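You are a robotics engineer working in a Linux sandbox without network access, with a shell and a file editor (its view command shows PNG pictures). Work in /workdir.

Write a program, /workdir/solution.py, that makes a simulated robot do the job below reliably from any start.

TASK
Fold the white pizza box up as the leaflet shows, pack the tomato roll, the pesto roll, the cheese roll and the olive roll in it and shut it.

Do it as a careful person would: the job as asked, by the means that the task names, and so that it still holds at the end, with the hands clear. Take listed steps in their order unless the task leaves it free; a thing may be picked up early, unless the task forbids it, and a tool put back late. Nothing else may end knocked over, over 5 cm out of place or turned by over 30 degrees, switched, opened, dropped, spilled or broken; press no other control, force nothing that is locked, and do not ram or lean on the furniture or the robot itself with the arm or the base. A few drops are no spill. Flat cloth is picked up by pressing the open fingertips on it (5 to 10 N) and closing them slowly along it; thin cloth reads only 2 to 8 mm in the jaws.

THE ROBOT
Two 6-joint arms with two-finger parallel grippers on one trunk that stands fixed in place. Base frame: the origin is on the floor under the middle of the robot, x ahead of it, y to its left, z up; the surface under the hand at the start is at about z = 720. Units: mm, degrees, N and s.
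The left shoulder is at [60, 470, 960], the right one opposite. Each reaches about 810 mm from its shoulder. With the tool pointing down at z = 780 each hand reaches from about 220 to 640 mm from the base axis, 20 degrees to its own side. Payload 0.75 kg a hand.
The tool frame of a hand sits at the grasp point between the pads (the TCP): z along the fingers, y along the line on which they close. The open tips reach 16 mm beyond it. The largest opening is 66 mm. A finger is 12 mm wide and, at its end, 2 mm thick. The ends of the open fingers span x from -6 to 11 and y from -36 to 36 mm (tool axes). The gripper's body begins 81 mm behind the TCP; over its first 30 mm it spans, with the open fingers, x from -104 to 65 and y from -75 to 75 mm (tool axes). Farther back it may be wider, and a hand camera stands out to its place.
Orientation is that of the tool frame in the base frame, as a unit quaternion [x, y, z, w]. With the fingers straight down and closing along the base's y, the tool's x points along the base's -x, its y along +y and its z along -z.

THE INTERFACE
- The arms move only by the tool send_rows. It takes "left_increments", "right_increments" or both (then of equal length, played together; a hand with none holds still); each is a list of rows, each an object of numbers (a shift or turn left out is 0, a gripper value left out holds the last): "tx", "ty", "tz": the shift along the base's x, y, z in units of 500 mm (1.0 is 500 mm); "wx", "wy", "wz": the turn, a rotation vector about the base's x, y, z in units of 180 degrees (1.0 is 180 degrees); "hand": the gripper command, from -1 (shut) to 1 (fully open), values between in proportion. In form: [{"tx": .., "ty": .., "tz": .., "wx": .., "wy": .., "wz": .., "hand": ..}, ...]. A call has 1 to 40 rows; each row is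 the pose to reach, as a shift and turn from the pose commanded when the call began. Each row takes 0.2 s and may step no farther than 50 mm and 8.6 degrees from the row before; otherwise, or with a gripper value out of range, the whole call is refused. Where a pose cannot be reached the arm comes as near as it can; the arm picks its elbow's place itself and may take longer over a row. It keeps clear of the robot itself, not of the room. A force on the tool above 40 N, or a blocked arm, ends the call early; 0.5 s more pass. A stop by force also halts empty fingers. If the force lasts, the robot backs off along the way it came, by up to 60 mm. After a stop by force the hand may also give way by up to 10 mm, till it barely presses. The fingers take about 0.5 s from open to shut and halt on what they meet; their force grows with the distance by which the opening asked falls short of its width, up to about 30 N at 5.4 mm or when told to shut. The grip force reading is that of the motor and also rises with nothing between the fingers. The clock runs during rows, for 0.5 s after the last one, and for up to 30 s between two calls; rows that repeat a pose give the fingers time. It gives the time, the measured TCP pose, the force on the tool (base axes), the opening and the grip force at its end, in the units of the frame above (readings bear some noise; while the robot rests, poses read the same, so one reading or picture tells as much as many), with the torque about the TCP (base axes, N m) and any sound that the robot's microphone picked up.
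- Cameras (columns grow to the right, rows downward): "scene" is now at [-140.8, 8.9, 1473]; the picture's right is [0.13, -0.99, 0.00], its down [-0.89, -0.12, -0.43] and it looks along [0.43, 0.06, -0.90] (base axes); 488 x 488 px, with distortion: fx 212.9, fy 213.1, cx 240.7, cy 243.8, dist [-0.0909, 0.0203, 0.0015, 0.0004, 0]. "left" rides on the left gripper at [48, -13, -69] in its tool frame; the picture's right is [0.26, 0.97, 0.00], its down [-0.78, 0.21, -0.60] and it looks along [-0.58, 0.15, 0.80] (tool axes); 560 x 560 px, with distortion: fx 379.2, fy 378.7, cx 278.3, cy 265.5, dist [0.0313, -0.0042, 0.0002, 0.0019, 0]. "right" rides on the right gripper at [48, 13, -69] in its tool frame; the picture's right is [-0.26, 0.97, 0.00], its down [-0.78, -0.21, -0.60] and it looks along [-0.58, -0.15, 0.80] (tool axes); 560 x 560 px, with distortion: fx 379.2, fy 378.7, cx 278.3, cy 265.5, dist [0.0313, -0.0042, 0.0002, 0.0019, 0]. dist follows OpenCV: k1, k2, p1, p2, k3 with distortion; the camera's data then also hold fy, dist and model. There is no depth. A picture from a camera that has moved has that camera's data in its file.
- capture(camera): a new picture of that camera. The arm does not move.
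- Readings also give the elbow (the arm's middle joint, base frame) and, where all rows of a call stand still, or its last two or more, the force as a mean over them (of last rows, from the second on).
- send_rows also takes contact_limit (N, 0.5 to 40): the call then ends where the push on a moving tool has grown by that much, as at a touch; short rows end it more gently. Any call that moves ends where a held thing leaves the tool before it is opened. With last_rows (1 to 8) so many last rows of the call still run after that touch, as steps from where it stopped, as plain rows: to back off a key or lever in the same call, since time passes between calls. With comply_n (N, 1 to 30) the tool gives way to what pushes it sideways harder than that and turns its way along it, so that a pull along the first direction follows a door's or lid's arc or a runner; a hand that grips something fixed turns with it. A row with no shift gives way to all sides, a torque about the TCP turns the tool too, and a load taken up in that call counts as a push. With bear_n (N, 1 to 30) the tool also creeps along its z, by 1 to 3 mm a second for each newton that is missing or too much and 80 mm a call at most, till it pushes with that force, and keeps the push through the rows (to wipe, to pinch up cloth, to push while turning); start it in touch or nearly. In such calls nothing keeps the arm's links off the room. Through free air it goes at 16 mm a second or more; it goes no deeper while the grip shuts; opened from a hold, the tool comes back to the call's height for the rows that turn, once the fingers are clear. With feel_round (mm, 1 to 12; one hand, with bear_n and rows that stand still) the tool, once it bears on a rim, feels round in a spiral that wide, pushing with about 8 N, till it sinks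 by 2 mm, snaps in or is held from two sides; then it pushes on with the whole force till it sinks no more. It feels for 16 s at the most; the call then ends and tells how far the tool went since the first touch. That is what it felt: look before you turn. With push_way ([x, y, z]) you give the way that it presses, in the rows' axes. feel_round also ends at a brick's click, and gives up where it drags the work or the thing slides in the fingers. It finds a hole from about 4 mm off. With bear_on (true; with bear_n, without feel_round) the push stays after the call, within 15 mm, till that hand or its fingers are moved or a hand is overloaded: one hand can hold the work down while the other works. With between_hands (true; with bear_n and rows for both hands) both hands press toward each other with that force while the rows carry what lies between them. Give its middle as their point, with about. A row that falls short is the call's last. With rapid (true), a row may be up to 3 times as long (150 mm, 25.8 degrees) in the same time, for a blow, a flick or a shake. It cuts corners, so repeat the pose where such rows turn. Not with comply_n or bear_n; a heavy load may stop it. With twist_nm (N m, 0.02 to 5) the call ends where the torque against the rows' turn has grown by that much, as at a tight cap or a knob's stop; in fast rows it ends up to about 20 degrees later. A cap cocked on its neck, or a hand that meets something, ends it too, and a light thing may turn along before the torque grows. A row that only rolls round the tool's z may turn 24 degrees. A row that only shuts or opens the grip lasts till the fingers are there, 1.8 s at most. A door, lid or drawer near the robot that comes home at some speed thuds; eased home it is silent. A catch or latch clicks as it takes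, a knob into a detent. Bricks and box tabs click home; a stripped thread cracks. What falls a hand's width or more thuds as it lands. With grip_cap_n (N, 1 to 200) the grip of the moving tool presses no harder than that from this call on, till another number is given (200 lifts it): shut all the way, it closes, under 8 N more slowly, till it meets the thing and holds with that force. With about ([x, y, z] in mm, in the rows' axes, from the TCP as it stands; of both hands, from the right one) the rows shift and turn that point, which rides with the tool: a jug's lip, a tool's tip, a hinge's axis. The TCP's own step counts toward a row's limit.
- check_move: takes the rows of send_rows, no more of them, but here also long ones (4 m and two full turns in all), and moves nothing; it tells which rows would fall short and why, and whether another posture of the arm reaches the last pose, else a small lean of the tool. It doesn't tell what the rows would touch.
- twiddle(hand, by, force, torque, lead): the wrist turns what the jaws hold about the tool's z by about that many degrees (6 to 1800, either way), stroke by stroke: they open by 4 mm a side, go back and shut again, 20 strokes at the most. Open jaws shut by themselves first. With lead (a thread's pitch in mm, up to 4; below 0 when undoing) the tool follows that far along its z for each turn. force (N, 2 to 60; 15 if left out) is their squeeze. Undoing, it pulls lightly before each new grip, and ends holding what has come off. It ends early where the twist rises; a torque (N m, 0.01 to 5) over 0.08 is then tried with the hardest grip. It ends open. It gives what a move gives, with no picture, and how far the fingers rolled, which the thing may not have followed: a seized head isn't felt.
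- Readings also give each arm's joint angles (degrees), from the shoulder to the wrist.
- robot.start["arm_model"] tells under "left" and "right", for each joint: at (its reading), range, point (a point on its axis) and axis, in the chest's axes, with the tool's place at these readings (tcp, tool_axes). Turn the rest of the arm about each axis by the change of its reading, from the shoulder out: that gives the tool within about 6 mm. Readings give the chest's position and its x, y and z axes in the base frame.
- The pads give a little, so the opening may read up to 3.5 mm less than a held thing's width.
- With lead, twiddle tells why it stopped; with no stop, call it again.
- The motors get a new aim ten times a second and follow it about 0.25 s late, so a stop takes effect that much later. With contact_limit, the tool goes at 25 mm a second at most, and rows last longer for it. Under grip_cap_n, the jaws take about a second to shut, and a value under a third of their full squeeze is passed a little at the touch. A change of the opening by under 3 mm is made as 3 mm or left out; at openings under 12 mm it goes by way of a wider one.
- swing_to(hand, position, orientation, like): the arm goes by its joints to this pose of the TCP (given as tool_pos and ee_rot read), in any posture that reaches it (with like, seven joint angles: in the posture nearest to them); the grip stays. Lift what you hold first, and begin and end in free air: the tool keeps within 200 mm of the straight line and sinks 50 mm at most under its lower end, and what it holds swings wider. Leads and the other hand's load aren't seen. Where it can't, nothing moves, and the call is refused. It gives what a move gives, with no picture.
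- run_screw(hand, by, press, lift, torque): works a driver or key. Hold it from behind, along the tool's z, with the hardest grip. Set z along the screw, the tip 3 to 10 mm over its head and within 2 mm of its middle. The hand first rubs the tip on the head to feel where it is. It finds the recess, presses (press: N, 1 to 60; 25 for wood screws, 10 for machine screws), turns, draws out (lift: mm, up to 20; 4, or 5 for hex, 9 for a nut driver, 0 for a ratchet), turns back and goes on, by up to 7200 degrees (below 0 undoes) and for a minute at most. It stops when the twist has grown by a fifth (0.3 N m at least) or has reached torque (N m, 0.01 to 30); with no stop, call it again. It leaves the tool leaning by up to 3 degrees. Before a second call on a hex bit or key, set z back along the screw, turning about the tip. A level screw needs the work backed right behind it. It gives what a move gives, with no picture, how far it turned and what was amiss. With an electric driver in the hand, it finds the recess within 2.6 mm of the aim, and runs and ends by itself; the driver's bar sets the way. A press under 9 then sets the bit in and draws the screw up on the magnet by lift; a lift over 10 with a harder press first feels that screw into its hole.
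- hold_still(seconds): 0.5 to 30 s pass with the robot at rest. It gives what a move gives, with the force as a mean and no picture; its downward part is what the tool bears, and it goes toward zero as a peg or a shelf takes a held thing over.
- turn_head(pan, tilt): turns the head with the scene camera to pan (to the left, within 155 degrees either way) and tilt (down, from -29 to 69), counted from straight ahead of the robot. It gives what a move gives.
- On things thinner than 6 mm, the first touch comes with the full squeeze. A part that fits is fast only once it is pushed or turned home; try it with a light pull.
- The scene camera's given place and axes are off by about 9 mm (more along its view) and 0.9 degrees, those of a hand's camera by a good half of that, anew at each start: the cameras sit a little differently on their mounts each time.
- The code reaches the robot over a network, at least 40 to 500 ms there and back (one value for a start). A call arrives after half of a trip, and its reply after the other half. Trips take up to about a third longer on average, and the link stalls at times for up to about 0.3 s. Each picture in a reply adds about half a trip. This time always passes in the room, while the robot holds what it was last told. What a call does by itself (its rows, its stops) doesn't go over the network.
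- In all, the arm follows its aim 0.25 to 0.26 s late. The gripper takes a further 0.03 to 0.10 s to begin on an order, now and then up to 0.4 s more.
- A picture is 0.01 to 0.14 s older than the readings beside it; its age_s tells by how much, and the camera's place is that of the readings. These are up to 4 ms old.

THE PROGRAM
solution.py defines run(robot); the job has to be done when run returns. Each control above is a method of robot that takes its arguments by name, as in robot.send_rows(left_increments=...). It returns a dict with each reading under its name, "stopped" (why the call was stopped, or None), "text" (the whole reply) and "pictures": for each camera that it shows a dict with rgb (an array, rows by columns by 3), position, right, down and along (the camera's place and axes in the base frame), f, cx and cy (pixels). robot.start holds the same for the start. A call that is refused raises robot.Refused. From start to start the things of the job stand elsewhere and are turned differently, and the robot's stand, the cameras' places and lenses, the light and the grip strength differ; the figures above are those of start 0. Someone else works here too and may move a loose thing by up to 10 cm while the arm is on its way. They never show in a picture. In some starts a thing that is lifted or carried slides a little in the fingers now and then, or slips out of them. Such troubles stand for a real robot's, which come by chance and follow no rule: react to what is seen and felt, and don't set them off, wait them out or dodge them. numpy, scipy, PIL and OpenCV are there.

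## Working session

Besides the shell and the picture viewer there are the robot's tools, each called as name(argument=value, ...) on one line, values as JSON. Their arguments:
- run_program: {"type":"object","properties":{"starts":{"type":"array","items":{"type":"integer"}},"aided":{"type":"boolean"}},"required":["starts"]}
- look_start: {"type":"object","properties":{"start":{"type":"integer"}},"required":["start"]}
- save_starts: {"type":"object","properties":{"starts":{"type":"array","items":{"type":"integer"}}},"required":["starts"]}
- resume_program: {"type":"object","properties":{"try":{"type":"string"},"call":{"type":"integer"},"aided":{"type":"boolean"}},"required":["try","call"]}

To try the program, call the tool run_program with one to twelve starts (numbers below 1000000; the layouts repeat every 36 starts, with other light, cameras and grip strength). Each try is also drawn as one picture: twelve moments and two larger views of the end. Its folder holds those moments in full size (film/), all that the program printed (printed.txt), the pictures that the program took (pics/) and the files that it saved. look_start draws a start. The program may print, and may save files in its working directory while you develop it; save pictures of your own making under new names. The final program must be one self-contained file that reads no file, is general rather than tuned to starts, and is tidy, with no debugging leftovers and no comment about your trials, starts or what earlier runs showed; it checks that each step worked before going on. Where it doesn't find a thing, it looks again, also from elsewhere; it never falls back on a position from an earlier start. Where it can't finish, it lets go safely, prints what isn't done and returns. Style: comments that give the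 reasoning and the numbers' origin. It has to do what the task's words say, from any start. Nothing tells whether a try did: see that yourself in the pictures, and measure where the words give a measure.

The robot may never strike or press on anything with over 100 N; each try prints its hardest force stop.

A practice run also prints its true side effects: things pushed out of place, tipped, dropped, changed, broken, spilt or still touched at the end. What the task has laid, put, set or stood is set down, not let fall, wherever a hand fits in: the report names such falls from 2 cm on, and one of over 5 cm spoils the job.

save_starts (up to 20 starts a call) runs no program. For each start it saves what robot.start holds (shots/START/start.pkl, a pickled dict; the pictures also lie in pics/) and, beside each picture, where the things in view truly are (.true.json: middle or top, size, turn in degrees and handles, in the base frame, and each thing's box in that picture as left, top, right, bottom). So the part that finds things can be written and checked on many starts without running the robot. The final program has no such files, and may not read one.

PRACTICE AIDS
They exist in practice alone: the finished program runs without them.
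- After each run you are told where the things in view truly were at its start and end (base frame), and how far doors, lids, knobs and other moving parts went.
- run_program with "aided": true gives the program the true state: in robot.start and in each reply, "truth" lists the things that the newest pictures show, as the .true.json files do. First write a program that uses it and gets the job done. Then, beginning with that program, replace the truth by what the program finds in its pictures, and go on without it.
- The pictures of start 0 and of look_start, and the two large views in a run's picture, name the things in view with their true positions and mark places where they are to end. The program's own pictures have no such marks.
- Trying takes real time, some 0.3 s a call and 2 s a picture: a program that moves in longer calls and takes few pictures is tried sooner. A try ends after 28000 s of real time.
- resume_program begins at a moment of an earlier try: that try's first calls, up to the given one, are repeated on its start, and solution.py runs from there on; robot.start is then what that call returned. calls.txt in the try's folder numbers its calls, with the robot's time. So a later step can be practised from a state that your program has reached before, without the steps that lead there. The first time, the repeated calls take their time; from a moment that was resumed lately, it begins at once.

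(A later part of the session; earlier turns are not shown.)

```bash
cd /workdir; cat src/d_bench.py
```

```text
# -------------------------------------------------------------------- looking, holding, moving

# Where the box lies for each piece of work: there both hands reach it, and stay clear of each
# other, of the robot's platform and of the leaflet. The third number is how far inside the
# table's near edge its middle has to be, for the fingers to have the table under them.
SPOTS = {'start far side': (385, 225, 75), 'far side': (385, 225, 75),
         'start near side': (445, 230, 172), 'near side': (425, 230, 75),
         'ears': (412, 258, 75), 'front wall': (392, 78, 75), 'back wall': (420, 40, 75),
         'far wing': (385, 20, 50), 'near wing': (460, 20, 75), 'rolls': (420, 12, 100)}
PARKED = {side: (shoulder + [280, 0, 60], DOWN) for side, shoulder in SHOULDER.items()}
BOARD_LIMIT = -160  # at those spots the blank and the right hand need the table down to this y


class Bench(Rig):
    """The arms, and what they know of the things on the table."""

    def __init__(self, robot):
        super().__init__(robot)
        self.box, self.board = Box((430, 200, 0)), np.array([430, -150, 0.0])  # first guesses
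        self.edge = 0  # the x of the table's near edge
        self.board_home = None  # where the board stood, once it has been moved
        for arm in self.arms:
            arm.lens = View(robot.start['pictures'][arm.side], arm)  # to foresee what it would show
        self.wall_grip = None  # (spin, side lean) while the right hand pinches the front wall

    def obstacles(self):
        rolls = np.mgrid[-90:91:30, -90:91:30, 32:33].reshape(3, -1).T
        return np.vstack([self.box.cloud(), place(self.board, rolls)])

    def spot_for(self, work):
        x, y, inside = SPOTS[work]
        return np.array([max(x, self.edge + inside), y, 0])

    def make_way(self, arm, way):
        """Park the other hand if it is idle and would be close to this one at these joint angles."""
        if not arm.other.at_work() and any(arm.apart(q) < 15 for q in way if q is not None):
            self.travel(arm.other, PARKED[arm.other.side], self.obstacles(), WIDE)

    def move_to(self, arm, pose, opening=WIDE):
        for _ in range(3):
            self.make_way(arm, self.route(arm, pose, self.obstacles()))
            self.travel(arm, pose, self.obstacles(), opening)
            if np.linalg.norm(arm.pose()[0] - pose[0]) < 30:
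                return
            self.rise(arm, 40)
        raise GiveUp(f'the {arm.side} hand does not get to {pose[0].round()}')

    def park(self, arm):
        self.move_to(arm, PARKED[arm.side])

    def rise(self, arm, height=70):
        arm.goal = arm.pose()[0], arm.goal[1]
        self.make_way(arm, [inverse(arm.side, moved(arm.goal, z * UP), arm.q) for z in (0, height)])
        self.go(arm, moved(arm.goal, height * UP), free=True)

    def shoot(self, arm):
        return View(self.robot.capture(camera=arm.side)['pictures'][arm.side], arm)

    def viewpoints(self, arm, target):
        """Poses from which the hand's camera faces target: the easiest, then ever other ones."""
        obstacles, poses, costs = self.obstacles(), [], []
        margin = 40 if arm.other.at_work() else 0  # the robot itself keeps up to 30 mm between its arms
        for heading, pitch, distance in product(range(-90, 91, 30), range(-25, 36, 15),
                                                (270, 330, 400, 480, 570, 680)):
            axes = rz(arm.heading(target) + heading) @ ry(pitch) @ DOWN
            position = target - axes @ (arm.mount[0] + arm.mount[1][:, 2] * distance)
            # The leaflet stands at the table's far side, so the hand keeps to the near half.
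            if position[0] < 480 and np.linalg.norm(obstacles - position, axis=1).min() > 90:
                poses.append((position, axes))
                costs.append(arm.strain(poses[-1:], margin) + abs(heading) / 6 + abs(pitch - 5) / 3
                             + abs(distance - 330) / 8)
        unlike = np.full(len(poses), 60.0)
        while poses and min(costs) < np.inf:
            best = int(np.argmin(costs - unlike))
            yield poses[best]
            costs[best] = np.inf
            turns = [np.linalg.norm(rotvec(axes @ poses[best][1].T)) for _, axes in poses]
            unlike = np.minimum(unlike, turns)

    def view_from(self, arm, pose):
        with suppress(GiveUp):  # a picture from as near as the hand gets may do as well
            self.move_to(arm, pose)
        return self.shoot(arm)

    def views(self, arm, target, count):
        return (self.view_from(arm, pose) for pose in islice(self.viewpoints(arm, target), count))

    def head_views(self):
        for arm in self.arms:
            self.withdraw(arm)
        for pan in (None, 0, 30, -30):
            if pan is not None:
                self.robot.turn_head(pan=pan, tilt=60)
            yield View(self.robot.capture(camera='scene')['pictures']['scene'])

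    def survey_box(self):
        """Find the box roughly, with the head's camera."""
        box = self.box.but((430, 200, 0))
        for view in self.head_views():
            score, spot = view.search(view.white, view.box_edges(box), box.spot, 260, range(-60, 61, 4), 11)
            if score > 0.35:
                self.box = box.but(view.fit(box.but(spot), reaches=(3, 2))[0].spot)
                return
        raise GiveUp('the box is not to be seen')

    def survey_board(self):
        best = 0, None
        for view in self.head_views():
            best = max(best, find_board(view, (430, -150), 240), key=lambda b: b[0])
            if best[0] > 0.55:  # other things score up to 0.5
                break
        self.board = best[1]

    def find_table_edge(self):
        """The nearest line along y from which on the head's picture is a third brighter."""
        view = View(self.robot.capture(camera='scene')['pictures']['scene'])
        # That camera is off by up to 25 mm on the table; the box, whose spot is known, shows by how much.
        seen = view.search(view.white, view.box_edges(self.box), self.box.spot, 44, range(-4, 5, 2), 4)[1]
        off = np.clip(seen[0] - self.box.spot[0], -25, 25)
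        grid, rgb = view.from_above(np.array([420 + off, 200, TABLE]), 400, 4)
        brightness, x = np.log(rgb[..., 0] + 10), grid[:-3, 0, 0] + 6 - off
        rise = np.median(brightness[3:] - brightness[:-3], 1)
        self.edge = x[(rise > 0.3) & (x < self.box.spot[0] - 80) & (x < 400)].max(initial=0)

    def calibrate(self, arm):
        """Find an arm's errors from seven pictures of the card that lies flat."""
        # The joints read up to a few degrees wrong, the wrist's most. The camera sits some
        # millimetres off on its mount, most along its view, and half a degree askew.
        usual = np.array([1, 1, 1, 3, 3, 3, 4, 4, 7, 0.5, 0.5, 0.5])

        def misses(x):
            return np.concatenate([x[:12] / usual, (x[12:] - self.box.spot) / doubt] + [
                0.5 * ((view.pixels(place(x[12:], points), view.corrected(x[:12])) - pixels) * normals).sum(1)
                for view, points, pixels, normals in seen])

        for _ in range(3):
            # The left arm sets the frame, and the right one is brought to agree with it.
            doubt = np.array([40, 40, 10] if arm is self.left else [2, 2, 0.4])
            seen, x = [], np.r_[arm.errors, self.box.spot]
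            for view in self.views(arm, place(self.box.spot, [0, -20, 0]), 7):
                arm.lens.open |= view.open  # only the fingers are dark in every picture
                view.camera, box = view.corrected(x[:12]), self.box.but(x[12:])
                view.align(box)
                box, (points, pixels, normals), counts = view.fit(box, (), (20, 10, 5, 3), 3, 15)
                flat = points[:, 2] < TABLE + CARD + 1
                if flat.sum() > 40 and counts[0].sum() > 0.5 * counts[1].sum():
                    points = (points - place(box.spot, [0, 0, 0])) @ rz(box.spot[2])
                    seen.append((view, points[flat], pixels[flat], normals[flat]))
                    x = least_squares(misses, x, max_nfev=8).x
            if len(seen) >= 4 and np.percentile(abs(misses(x)), 90) < 2 and abs(misses(x)[12:15]).max() < 8:
                arm.errors, self.box = x[:12], self.box.but(x[12:])
                arm.goal = forward(arm.side, arm.aim + arm.errors[:6])
                return
            # The pictures disagree: the box has been moved between them.
            self.survey_box() if arm is self.left else self.look(self.left)
        raise GiveUp(f'the {arm.side} camera does not show the box clearly')

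    def look(self, arm, *creases, or_else=None):
        """Measure the box's spot and these creases with a hand's camera; the first has to show.

        The creases may also have the angles or_else, instead of those expected.
        """
        def vagueness(pose):
            arm.lens.camera = pose[0] + pose[1] @ arm.mount[0], pose[1] @ arm.mount[1]
            return arm.lens.vagueness(self.box, creases[:1])

        for _ in range(2):
            middle, crease = (self.box.crease(name)[0] for name in ('floor', (creases + ('floor',))[0]))
            poses = list(islice(self.viewpoints(arm, 0.3 * middle + 0.7 * crease), 12))
            # The easier viewpoints come first, and get a start of 8 % each.
            for k in np.argsort([vagueness(pose) * 1.08 ** k for k, pose in enumerate(poses)])[:3]:
                view = self.view_from(arm, poses[k])
                guesses = [self.box, self.box.but(angles=or_else)] if or_else else [self.box]
                for reach in (20, 130):
                    share, box = max((view.locate(guess, creases, reach) for guess in guesses), key=lambda b: b[0])
                    if share > 0.6:
                        self.box = box
                        return
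            self.survey_box()
        raise GiveUp(f'the {(creases + ("box",))[0]} is not to be seen')

    def look_at_board(self):
        """One clear picture of the board will do, or two dim ones that agree."""
        spots = []
        for _ in range(3):
            for view in self.views(self.right, place(self.board, [0, 0, BOARD_HEIGHT]), 3):
                score, spot = find_board(view, self.board, 140)
                if score > 0.55 or score > 0.35 and any(np.hypot(*(spot - old)[:2]) < 15 for old in spots):
                    self.board = spot
                    return view
                spots.append(spot)
            self.survey_board()
        raise GiveUp('the board is not to be seen')

    def hover(self, arm, pose_of, opening):
        """Come to pose_of(), and see from there that the box is still where it was."""
        self.move_to(arm, pose_of(), opening)
        box, _, (found, sought) = self.shoot(arm).fit(self.box, (), (14, 7, 4), 4)
        if found.sum() > max(15, 0.4 * sought.sum()):
            self.box = self.box.but(box.spot)
        elif sought.sum() > 20:
            before = self.box.spot
            self.look(arm)
            if np.hypot(*(self.box.spot - before)[:2]) > 10:
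                raise Astray
            self.move_to(arm, pose_of(), opening)

    def land(self, arm, pose_of, opening, force):
        """Set the fingers down on the box at pose_of() and press with that force."""
        self.hover(arm, lambda: moved(arm.above(pose_of(), 24), 45 * UP), opening)
        self.go(arm, arm.above(pose_of(), 24), free=True)
        self.touch_down(arm, pose_of(), force)

    def feel_down(self, arm, pose):
        """Lower the fingers to 9 mm under the rolls' tops; one in their way gets 5 N at most."""
        self.go(arm, pose, mm=5, free=True)
        if arm.pose()[0][2] > pose[0][2] + 5:
            self.rise(arm)
            raise Astray

    def touch_down(self, arm, pose, force):
        self.go(arm, arm.above(pose, 7), mm=8, free=True)
        self.go(arm, pose, push=-2 * UP, mm=4)
        # The push counts from the height at which the fingers have come to rest.
        self.go(arm, moved(pose, (arm.pose()[0] - pose[0]) * UP), push=-force * UP, rest=1)

    def pinning(self, arm, point):
        """The pose that pins the card down at a point, leaning out of the other hand's way."""
        def pose(way):
            return leaning(point, arm.heading(point) + way[0], way[1])

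        return pose(arm.choose(product((0, -25, 25), range(0, 43, 3)),
                               lambda w: [arm.above(pose(w), 24), pose(w)],
                               lambda w: abs(w[0]) + abs(w[1] - 35) / 2))

    def hold(self, arm, u, v, opening=WIDE, force=10):
        if arm.push.any():
            if np.linalg.norm(arm.tip() - place(self.box.spot, [u, v, CARD])) < 15:
                return
            self.rise(arm)
        self.land(arm, lambda: self.pinning(arm, place(self.box.spot, [u, v, CARD])), opening, force)

    def withdraw(self, arm):
        """Let go of the box and get out of the way."""
        if arm is self.right and self.wall_grip:
            self.grip(arm, 30, rest=1)
            self.wall_grip = None
        if arm.at_work():
            self.rise(arm)
        self.park(arm)

    def across(self, point, spin, lean=0, side_lean=0, gap=0, spot=None):
        """The hand over the box's middle line, with its body leaning toward the front by lean.

        With a spin of 0 or 180 it closes along v, and a gap puts the rear fingertip (below 0,
        the front one) on the point (v, z); with 90 or -90 it closes along u.
        """
        spot = self.box.spot if spot is None else spot
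        axes = rz(spot[2]) @ rx(lean) @ ry(-side_lean) @ rz(spin) @ DOWN
        return at(place(spot, [0, *point]), axes, gap * ray(spin)[0])

    def slide(self, spot):
        """Bring the box to a spot. It can be turned only by a wall, and else keeps its yaw."""
        angles = self.box.angles
        for attempt in range(5):
            off, shut = self.box.spot - spot, angles['lid'] > 75
            by_wall = angles['far side'] > 70 and max(spot[0], self.box.spot[0]) < 485 and not shut
            if np.hypot(*off[:2]) < 10 + 3 * attempt and (abs(off[2]) < 3 + attempt or not by_wall):
                return
            with suppress(Astray):
                if not by_wall:
                    self.drag_box(spot, [0, 45, 54] if shut else [0, 40, CARD], 7 + attempt)
                elif angles['front wall'] > 80:
                    self.carry_by_front(spot)
                else:
                    self.carry_by_side(spot)
            self.look(self.left)
        raise GiveUp('the box does not slide')

    def drag(self, arm, start, end, force, mm):
        """Fingers grip better than the table does, so what they press on comes along."""
        shift = (end[0] - start[0]) * [1, 1, 0]
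        pull = 0.4 * shift / max(np.linalg.norm(shift), 1)
        self.go(arm, moved(end, arm.goal[0] - start[0]), mm=mm, push=force * (pull - UP))
        self.rise(arm)

    def drag_box(self, goal, point, force):
        def pose(spin):
            return at(place(self.box.spot, point), rz(self.box.spot[2] + spin) @ DOWN)

        def shift():
            return np.append(goal[:2] - self.box.spot[:2], 0)

        arm = self.left
        self.withdraw(self.right)
        spin = arm.choose(range(0, 360, 30), lambda k: [arm.above(pose(k), 24), pose(k), moved(pose(k), shift())])
        self.land(arm, lambda: pose(spin), WIDE, force)
        self.drag(arm, pose(spin), moved(pose(spin), shift()), force, 10)
        self.box = self.box.but(self.box.spot + shift())

    def carry_by_side(self, spot):
        def pose(where, way):
            out, spin, v, lean = way
            axes = rz(where[2]) @ ry(4 * out) @ rx(lean) @ rz(spin) @ DOWN
            return at(place(where, [101 * out, v, 28]), axes)

        arm = self.left
        self.withdraw(self.right)
        sides = [out for out, name in ((-1, 'near side'), (1, 'far side')) if self.box.angles[name] > 70]
        way = arm.choose(product(sides, (90, -90), (-60, 0, 60), range(-30, 31, 15)),
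                         lambda w: [pose(where, w) for where in np.linspace(self.box.spot, spot, 3)],
                         lambda w: abs(w[3]) + abs(w[2]) / 20)
        self.pinch(arm, lambda: pose(self.box.spot, way), 70 * UP)
        self.go(arm, pose(spot, way), degrees=4, rest=1)
        self.box = self.box.but(spot)
        self.grip(arm, 30, rest=1)
        self.rise(arm)

    def pinch(self, arm, pose_of, away):
        """Shut the fingers on upright card at pose_of(), coming from away."""
        self.hover(arm, lambda: moved(pose_of(), away), 44)
        self.go(arm, pose_of(), free=True)
        self.grip(arm, 0)

    def take_front(self):
        """Pinch the double front wall, in a way that reaches all the spots for the lid's folds."""
        def pose(way, spot=None):
            return self.across((-90.5, 34), way[0], 0, way[1], spot=spot)

        if not self.wall_grip:
            spots = self.box.spot, self.spot_for('far wing'), self.spot_for('near wing')
            way = self.right.choose(product((0, 180), range(0, 31, 10)),
                                    lambda w: [pose(w, spot) for spot in spots],
                                    lambda w: w[1] / 5)
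            self.pinch(self.right, lambda: pose(way), 70 * UP)
            self.wall_grip = way

    def carry_by_front(self, spot):
        self.take_front()
        spin, side_lean = self.wall_grip
        self.go(self.right, self.across((-90.5, 33.5), spin, 0, side_lean, spot=spot), mm=12, degrees=4, rest=1)
        self.box = self.box.but(spot)

    def slide_board(self, goal):
        for attempt in range(7):
            view = self.look_at_board()
            if np.hypot(*(self.board - goal)[:2]) < 14 + 3 * attempt:
                return
            with suppress(Astray):
                self.drag_board(goal, view, min(10 + 2 * attempt, 16))
        raise GiveUp('the board does not slide')

    def drag_board(self, goal, view, force):
        """Drag the board to a spot, with the shut fingers pressed on it between the rolls."""
        arm, middle = self.right, place(self.board, [0, 0, BOARD_HEIGHT])
        shift = 1.04 * np.append((goal - self.board)[:2], 0)  # the fingers creep by that much
        tops = [top for _, top in find_rolls(view, middle + ROLL_HEIGHT * UP, 140)]
        # The board swings round till its middle trails the fingers, and that is how it is steered.
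        spin, heading = ((goal - self.board)[2] + 45) % 90 - 45, arm.heading(middle + shift / 2)
        steering = rz(bearing(shift) - spin)
        ahead = middle + 30 * steering[:, 0]

        def lean_at(point):
            return arm.choose(range(0, 41, 5), lambda k: [leaning(point + [10, 10, z], heading, k) for z in (0, 80)],
                              lambda k: k / 2)

        lean, last_lean = lean_at(ahead), lean_at(ahead + shift)

        def crowding(point):
            fingers = point[:2] - np.outer([0, ROLL_HEIGHT * np.tan(np.radians(lean))], ray(heading))
            return sum(max(0, ROLL_RADIUS + 22 - np.hypot(*(top[:2] - fingers).T).min()) for top in tops)

        point = min(place(self.board, np.mgrid[-60:61:3, -60:61:3, 12:13].reshape(3, -1).T),
                    key=lambda p: 20 * crowding(p) + abs((p - ahead) @ steering) @ [1, 4, 0])
        pose = leaning(point, heading, lean)
        self.move_to(arm, moved(pose, 80 * UP))
        for height in (65, 30):  # the board or a roll may be moved while the hand is on its way
            self.go(arm, arm.above(pose, height), free=True)
            tops = [top for _, top in find_rolls(self.shoot(arm), point + ROLL_HEIGHT * UP, 110)]
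            if crowding(point) > 10:
                self.rise(arm)
                raise Astray
        self.grip(arm, 0)
        self.feel_down(arm, arm.above(pose, 11))
        if self.board_home is None:
            self.board_home = self.board
        self.touch_down(arm, pose, force)
        self.drag(arm, pose, leaning(point + shift, heading + spin, last_lean), force, 8)
        self.board = self.board + shift
```

```bash
cd /workdir; cat src/c_food.py; sed -n 1,300p src/e_job.py
```

```text
# ----------------------------------------------------------------------- the board and rolls

BOARD_HALF, BOARD_HEIGHT = 97.0, 12.0  # it measures 190 by 200
ROLL_RADIUS, ROLL_HEIGHT = 26.5, 20.0
ROLLS = ('tomato', 'pesto', 'cheese', 'olive')


def board_edges(spot):
    """Points along the board's rim, with the ways outward and along."""
    rim = np.array([[BOARD_HALF, t, BOARD_HEIGHT / 2, 1, 0, 0, 0, 1, 0] for t in range(-88, 89, 8)], float)
    rim = np.vstack([(rim.reshape(-1, 3) @ rz(k).T).reshape(-1, 9) for k in range(0, 360, 90)])
    return place(spot, rim[:, :3]), rim[:, 3:6] @ rz(spot[2]).T, rim[:, 6:] @ rz(spot[2]).T


def find_board(view, near, reach):
    """How clearly the board shows, and its spot; it is so square that its yaw counts within 90 degrees."""
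    # It is redder than the table. Whatever is less red than most of the picture counts as table.
    spot, image = np.array([*near[:2], 0.0]), 1.4 * np.clip(view.reddish, np.median(view.reddish[view.open]), 2.2)
    score, spot = view.search(image, board_edges(spot), spot, reach, range(-45, 45, 5), 6)
    return score, view.search(image, board_edges(spot), spot, 9, range(-4, 5), 3)[1]


def find_rolls(view, middle, reach, least=0.31):
    """The rolls whose tops are level with middle: (filling, the middle of the top).

    A spiral scores 0.4 to 0.7, less if it is partly hidden. Corners score up to 0.27, and
    round things such as folds of cloth up to 0.36.
    """
    grid, rgb = view.from_above(middle, reach, 1.0)
    # On a spiral all edges face its middle. Doubled angles make dark and light edges alike.
    smooth = cv2.GaussianBlur(np.log(rgb + 20), (0, 0), 0.8)
    slope = np.gradient(smooth, axis=0) + 1j * np.gradient(smooth, axis=1)
    facing = (slope ** 2).sum(2) / ((abs(slope) ** 2).sum(2) + 0.04 ** 2)
    x, y = np.mgrid[-27:28, -27:28]
    radius = np.hypot(x, y)
    ring = (radius > 3) & (radius < ROLL_RADIUS)
    kernel = np.exp(2j * np.arctan2(y, x)) * ring / ring.sum()
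    score = sum(cv2.filter2D(part(facing), -1, part(kernel), borderType=cv2.BORDER_CONSTANT)
                for part in (np.real, np.imag))
    rolls = []
    while score.max() > least:
        top = grid[np.unravel_index(score.argmax(), score.shape)]
        distance = np.linalg.norm(grid - top, axis=2)
        colours = rgb[distance < 19] + 1
        if np.percentile(colours[:, 0] / colours[:, 2], 80) > 1.1:  # dough has more red than blue
            rolls.append((filling(colours), top))
        score[distance < 45] = 0
    return sorted(rolls, key=lambda roll: ROLLS.index(roll[0]))


def filling(colours):
    """Which roll has these colours on its top: green, black, red or only yellow with the dough."""
    red, green, _ = colours.T
    if np.percentile(green / red, 85) > 1.08:
        return 'pesto'
    if np.percentile(red, 15) < 0.55 * np.percentile(red, 90):
        return 'olive'
    return 'tomato' if np.percentile(green / red, 15) < 0.55 else 'cheese'


# ----------------------------------------------------------------------------------- the job

# To start a flap: mm behind its crease, degrees of tilt off the table, and the grip in N.
NIPS = ((12, 0.7, 15), (12, 0.3, 17), (10, 1.0, 13))
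# The double front wall is a narrow wedge, and pulls the sides upright by their ears.
LOCKED = {'front wall': 90, 'wall top': 82, 'inner wall': 98,
          **{name: 89.5 for name in PANELS if name.endswith(('side', 'ear'))}}
UNROLLED = {'front wall': 50, 'wall top': 38, 'inner wall': 68}  # how it rests if its tabs won't hold
SHUT = {'back wall': 90, 'lid': 90, 'lid flap': 90}
SPRUNG = {'back wall': 53, 'lid': 55, 'lid flap': 50}  # how the creases rest if the lid won't hold
SLOTS = ((40, 38), (-40, 38), (40, -32), (-40, -32))  # (u, v) of the rolls in the box


class Job(Bench):
    """The folds. A crease springs back to three fifths of its deepest bend, 88 degrees at most."""

    attempt = 0  # counts the repeats of a stroke
    level = 0  # by how much the right hand's height reads too high at the front wall

    def fold(self, name, enough, work, stroke, *creases):
        """Repeat a stroke until the crease is seen to rest at enough degrees."""
        for self.attempt in range(8):
            if self.box.angles[name] >= enough * (1 - 0.015 * self.attempt):
                return
            with suppress(Astray):
                self.slide(self.spot_for(work))
                stroke(name)
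            self.look(self.left, name, *creases)
        if self.box.angles[name] < 0.85 * enough:
            raise GiveUp(f'the {name} does not stay folded')

    def expect(self, name, angle):
        self.box = self.box.but(angles={name: angle})

    def astride(self, name, way, tilt, out, height, gap, tip):
        """The hand across a crease on the table, tilted inward, with its inner (-1) or outer (1)
        fingertip so far out from the crease and so high over the table."""
        (origin, axes), (sense, along, lean) = self.box.crease(name), way
        return at(origin + axes @ [out, along, height - CARD / 2],
                  axes @ rx(lean) @ ry(-tilt) @ rz(-90 * sense) @ DOWN, tip * sense * gap)

    def nip(self, name):
        """Start a flat flap: one finger stands behind its crease, the other takes it by its cut
        edge, and the hand rocks up on the first."""
        arm, angle, top = self.left, self.box.angles[name], 32
        # Both fingers hold by friction alone, so a repeat tries another balance between them.
        behind, clear, squeeze = NIPS[self.attempt % len(NIPS)]
        force = 20  # the joints' friction reads as up to 25 N more, and the robot stops at 40
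        width, down = ray(angle) @ [PANELS[name].width, CARD / 2], -force * UP
        behind = min(behind, WIDE - width - 5)
        held, gap, shut = width + behind, min(WIDE, width + behind + 7), width - 5

        def standing(way, tilt, out, gap):
            return self.astride(name, way, tilt, out, CARD, gap, -1)

        def tip(which):
            origin, axes = self.box.crease(name)
            return (arm.tip(which * way[0]) - origin) @ axes

        def rock(tilts):
            return {arm: [(standing(way, tilt, out, held), shut, down) for tilt in tilts]}

        way = arm.choose(product((1, -1), (0, -15, -30, 30), [0]),
                         lambda w: [arm.above(standing(w, 0, -behind, gap), 24)]
                         + [standing(w, tilt, -behind, held) for tilt in np.linspace(0, top, 8)],
                         lambda w: abs(w[1]) / 15)
        self.land(arm, lambda: standing(way, 0, -behind, gap), gap, force)
        # Rocking onto the outer finger shows at what tilt both of them bear.
        out, _, inner_height = tip(-1)
        self.go(arm, self.astride(name, way, -6, out + gap - 0.3, 0, gap, 1), push=down, degrees=3, rest=1)
        level = np.clip(np.degrees((tip(1)[2] - inner_height) / gap), -4.5, -1)
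        # That finger would stick on the table, so it closes in a little above it. But its rounded
        # tip gets a full hold on the cut edge only when it has gone right down again.
        self.go(arm, standing(way, level + clear, out, gap), push=down, degrees=3, rest=1)
        self.go(arm, standing(way, level + clear, out, held), opening=shut, grip_cap_n=8, push=down, rest=4)
        out, held = tip(-1)[0], arm.gap
        self.play(rock([level - 0.7] * (3 if angle < 4 else 0) + [*span(level + clear, 2, 1.8)]))
        self.play(rock(span(2, top, 1.8)), grip_cap_n=squeeze)  # now the inner finger bears the whole push
        self.wait(2)
        gaps = np.linspace(arm.gap, min(WIDE, arm.gap + 12), 5)[1:]
        self.play({arm: [(standing(way, top, out, g), g, part * down)
                         for g, part in zip(gaps, (0.5, 0.2, 0, 0))]})
        self.go(arm, moved(arm.goal, 8 * UP), moved(arm.goal, 70 * UP), mm=12, free=True)

    def sweep(self, name):
        """Get one finger under a started side and push it right over, to 158 degrees."""
        arm, start, width, goal = self.left, self.box.angles[name], PANELS[name].width, 158
        side = np.sign(PANELS[name].crease[0])

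        def pose(way, angle, shift=(0, 0)):
            if angle <= 90:  # the finger's inner face bears on the flap's edge
                point = ray(angle) @ [width, CARD / 2], np.clip(width * ray(angle)[1] - 14, 4, width - 11.5)
            else:  # and then its end on the flap's face
                point = (width - 13) * ray(angle) + CARD / 2 * ray(angle - 90) + [0, CARD / 2]
            return self.astride(name, way, np.interp(angle, [90, 160], [-6, -8]), *np.add(point, shift), gap(angle), 1)

        def gap(angle):
            return np.interp(angle, [30, 90], [56, 40])

        def waypoint(angle, share=1):
            out, up = (np.interp(angle, [start, start + 25, 100, 140], [0, 2, 4, 8]) * ray(angle + 90)
                       - np.interp(angle, [40, 60, 80, 110, 130], [2, 1, 4, 4, 0]) * ray(angle))
            return pose(way, angle), gap(angle), share * self.box.crease(name)[1] @ [out, 0, up]

        # The side pushes back with up to 15 N. The nearer to the holding hand that push passes,
        # the less it turns the blank.
        self.hold(self.right, np.clip(-2 * self.box.spot[2] - 30 * side, -60, 40 - 32 * side), -135, force=16)
        way = arm.choose(product((1, -1), side * np.arange(-65, 11, 15), -side * np.array([0, 12, 24])),
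                         lambda w: [pose(w, a) for a in np.linspace(start, goal, 8)],
                         lambda w: side * w[1] / 2 + abs(w[2]) / 6)
        self.hover(arm, lambda: pose(way, start, (8, 75)), gap(start))
        self.go(arm, pose(way, start, (8, 0)), free=True)
        self.go(arm, pose(way, start), push=waypoint(start)[2], mm=4)
        self.play({arm: [waypoint(angle) for angle in span(start, goal, 5)]})
        self.wait(14)  # the crease creeps while it is held
        self.play({arm: [waypoint(angle, (angle - 112) / (goal - 112)) for angle in span(goal, 112, 11)]})
        self.go(arm, pose(way, 90, (12, 3)), pose(way, 90, (12, 67)), mm=12, free=True)
        self.expect(name, 86)

    def bend(self, name, grip, goal, aims, away=None):
        """Pinch a raised flap grip mm from its crease and turn it to goal degrees and back.

        The hand comes from away, or else from the flap's end; aim is its angle to that end.
        """
        arm, start, rest = self.left, self.box.angles[name], min(88, 0.6 * goal)

        def pose(way, angle):
            (sense, aim), (origin, axes) = way, self.box.crease(name)
            axes = axes @ ry(-angle)
            if away is not None:
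                aim *= np.sign(away @ axes[:, 1])
            return at(origin + grip * axes[:, 0], axes @ rz(aim) @ [[0, 0, -1], [-sense, 0, 0], [0, sense, 0]])

        def back(way, angle):
            return -50 * pose(way, angle)[1][:, 2] if away is None else away

        way = arm.choose(product((1, -1), aims),
                         lambda w: [moved(pose(w, start), back(w, start))]
                         + [pose(w, angle) for angle in np.linspace(start, goal, 12)]
                         + [moved(pose(w, rest), back(w, rest))], lambda w: abs(w[1] - aims[0]) / 2)
        self.pinch(arm, lambda: pose(way, start), back(way, start))
        self.go(arm, *(pose(way, angle) for angle in span(start, goal, 6)), mm=30, rest=1)
        self.wait(6)
        self.go(arm, *(pose(way, angle) for angle in span(goal, rest, 6)), mm=30)
        self.grip(arm, 22, rest=1)
        self.go(arm, moved(arm.goal, back(way, rest)), free=True)
        self.expect(name, rest)

    def get_ready(self):
        self.survey_box()
        self.survey_board()
        for arm in self.arms:
            self.calibrate(arm)
            self.park(arm)
        self.find_table_edge()

    def board_reach(self):
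        """How far the board reaches from its middle along y."""
        return 100 * abs(ray(self.board[2])).sum()

    def make_room(self):
        self.look_at_board()
        if self.board[1] + self.board_reach() > BOARD_LIMIT + 10:
            x = max(np.clip(self.board[0], 380, 405), self.edge + 100)
            self.slide_board(np.array([x, BOARD_LIMIT - self.board_reach(), self.board[2]]))
        self.park(self.right)

    def raise_sides(self):
        self.look(self.left)
        for side in ('far', 'near'):
            name = side + ' side'
            self.fold(name, 10, 'start ' + name, self.nip)
            # The deep fold bends the ears back a little, where they meet the front and back walls.
            self.fold(name, 83, name, self.sweep, side + ' front ear', side + ' back ear')
            self.withdraw(self.right)

    def turn_in_ears(self):
        def stroke(name):
            # The right hand holds the far corner of the inner wall for the near ears, and so on.
            self.hold(self.right, 70 if 'near' in name else -55, -175, 30)
            self.bend(name, 42, 158, (90, 80, 100, 70, 110), 65 * UP)

        for side, end in product(('near', 'far'), ('front', 'back')):
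            self.fold(f'{side} {end} ear', 82, 'ears', stroke)
        self.withdraw(self.right)

    def start_inner_wall(self):
        self.fold('inner wall', 11, 'ears', self.nip)
        self.slide(self.spot_for('front wall'))
        self.park(self.left)
        self.calibrate(self.right)  # now that the box is near it

    def roll_front(self):
        """Lift the front wall from below, roll it over the ears and pinch it together."""
        arm, bent = self.right, self.box.angles['inner wall']

        def face(wall, top, inner, distance):
            return outer_face(-1, (51.1, 6.9, distance), (wall, top, inner))

        def press(wall, top, inner, distance, gap, push, below=0):
            return face(wall, top, inner, distance) - [0, below], 40, gap, push

        def straddle(top, inner, distance, height, force):
            """The rear finger on the inner wall, the front one against the front wall."""
            point = face(88, top, inner, distance)
            return point, bearing(point - [-97, height]), np.hypot(*(point - [-97, height])), (0, -force)

        def waypoints(way, steps):
            spin, side_lean = way
            return [(self.across(np.add(point, [0, self.level]), spin, lean, side_lean * max(0, 1 - lean / 46), gap),
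                     gap, rz(self.box.spot[2]) @ [0, *push]) for point, lean, gap, push in steps]

        # Each step: the rear fingertip's (v, z), the lean, the opening and the push along (v, z).
        edge = face(0, 0, bent, 49.5)
        under = min(edge[1] - 3, 9)
        lift = [(edge - [12, under], 40, 0, (0, 0)), (edge - [-4, under], 40, 0, (0, 0))]
        lift += [press(wall, 6, bent + 10, 42, 0, ray(55 - wall), share * under)
                 for wall, share in ((8, 1), (16, 1), (25, 0.9), (35, 0.7), (45, 0.4))]
        lift += [press(58, 6, bent + 10, 36, 0, (1, -1)), press(72, 6, bent + 10, 25, 10, (2, -2.5)),
                 press(82, 6, bent + 8, 17, 20, (2, -4)), press(89, 6, bent + 6, 15, 30, (1.5, -4))]
        over = [press(90, 25, 35, 13, 34, (2.5, -6)), press(90, 50, 35, 13, 34, (0, -9)),
                press(90, 70, 35, 13, 34, (-1.5, -11))]
        # Of two creases the one with more torque gives way. That has to be the wall top's, so once
        # it is started the finger backs up to a shorter lever. It gets past the ears only while the
        # front wall stands between 87 and 91 degrees, so the wall is rocked through that range.
        crease = [press(90, 55, 25, 13, 28, (0, -2)), press(90, 50, 20, 9, 22, (1, -1)),
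                  press(90, 65, 30, 9, 25, (1, -9))]
        crease += [press(wall, 88, 35, 9, 32, (0, -16)) for wall in (90, 96, 80, 94, 86)]
        tuck = [straddle(90, 25, 16, 27, 5), straddle(94, 35, 24, 25, 4), straddle(95, 46, 32, 21, 3),
                straddle(95, 54, 40, 14, 3), ((-66, 12), 0, 30, (0, -2))]

        self.hold(self.left, -5, 54)
        way = arm.choose(product((0, 180), (0, 10, 20)),
                         lambda w: [pose for pose, *_ in waypoints(w, lift + over + tuck)], lambda w: w[1] / 3)
        # The lever needs the height more exactly than the camera gives it.
        self.land(arm, lambda: self.across((-112, CARD + 1), way[0], 40), 0, 3)
        self.level = np.clip(arm.tip()[2] - TABLE - CARD - 1, -5, 5)
        self.go(arm, self.across((-140, 45), way[0], 40), free=True)
        self.hover(arm, lambda: moved(waypoints(way, lift)[0][0], 60 * UP), 0)
        self.go(arm, waypoints(way, lift)[0][0], free=True)
        self.trace(arm, waypoints(way, lift[1:]))
        self.trace(arm, waypoints(way, over), mm=3)
        for _ in range(3):
            self.trace(arm, waypoints(way, crease), mm=1.5)
            if not self.trace(arm, waypoints(way, tuck))['stopped']:  # else it has jammed on the ears
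                break
        for gap, height in ((26, 11), (20, 10), (14, 9), (0, 8)):
            middle = -95.5 + max(gap, 10) / 2, height + self.level
            self.go(arm, self.across(middle, way[0], 0, way[1]), opening=gap, rest=2)
        self.box = self.box.but(angles=LOCKED)
        return way

    def seat_front(self, way):
        """Work the inner wall's tabs to their slots, from a pinch low on the double wall."""
        arm = self.right
        for cap in (6, 2.5):
            self.grip(arm, 0, cap, rest=5)
        for cap in (200, 5):
            self.grip(arm, 0, cap, rest=3)
            for lean in (-3, -6, 0):
                self.go(arm, self.across((-90.5, 8 + self.level), way[0], lean, way[1]), push=-4 * UP, rest=2)
        self.grip(arm, 18, rest=3)
        self.rise(arm)

    def press_front(self):
        arm = self.right
        spin = arm.choose((90, -90), lambda k: [self.across((-87, 55), k)])
        self.land(arm, lambda: self.across((-87, 55), spin), 60, 4)
        for force in (10, 18):
            self.go(arm, self.across((-87, 53), spin), push=-force * UP, rest=2)
        self.rise(arm, 50)

    def lock_front(self):
        """The tabs click as they take."""
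        self.clicks, way = 0, None
        for _ in range(5):
            with suppress(Astray):
                if way is None:
                    self.slide(self.spot_for('front wall'))
                    way = self.roll_front()
                else:
                    self.pinch(self.right, lambda: self.across((-90.5, 8), way[0], 0, way[1]), 70 * UP)
                self.seat_front(way)
                self.press_front()
                for arm in self.arms:
                    self.withdraw(arm)
                if self.clicks:
                    self.look(self.left)
                    break
                self.look(self.left, 'front wall', 'inner wall', or_else=UNROLLED)
                if self.box.angles['front wall'] < 80:
                    break
        if self.box.angles['front wall'] < 80:
            raise GiveUp('the front wall does not lock')
        self.box = self.box.but(angles=LOCKED)

    def lift_lid(self, name):
        """Get under the lid's started flap and raise the back wall, which then rests a third up."""
```

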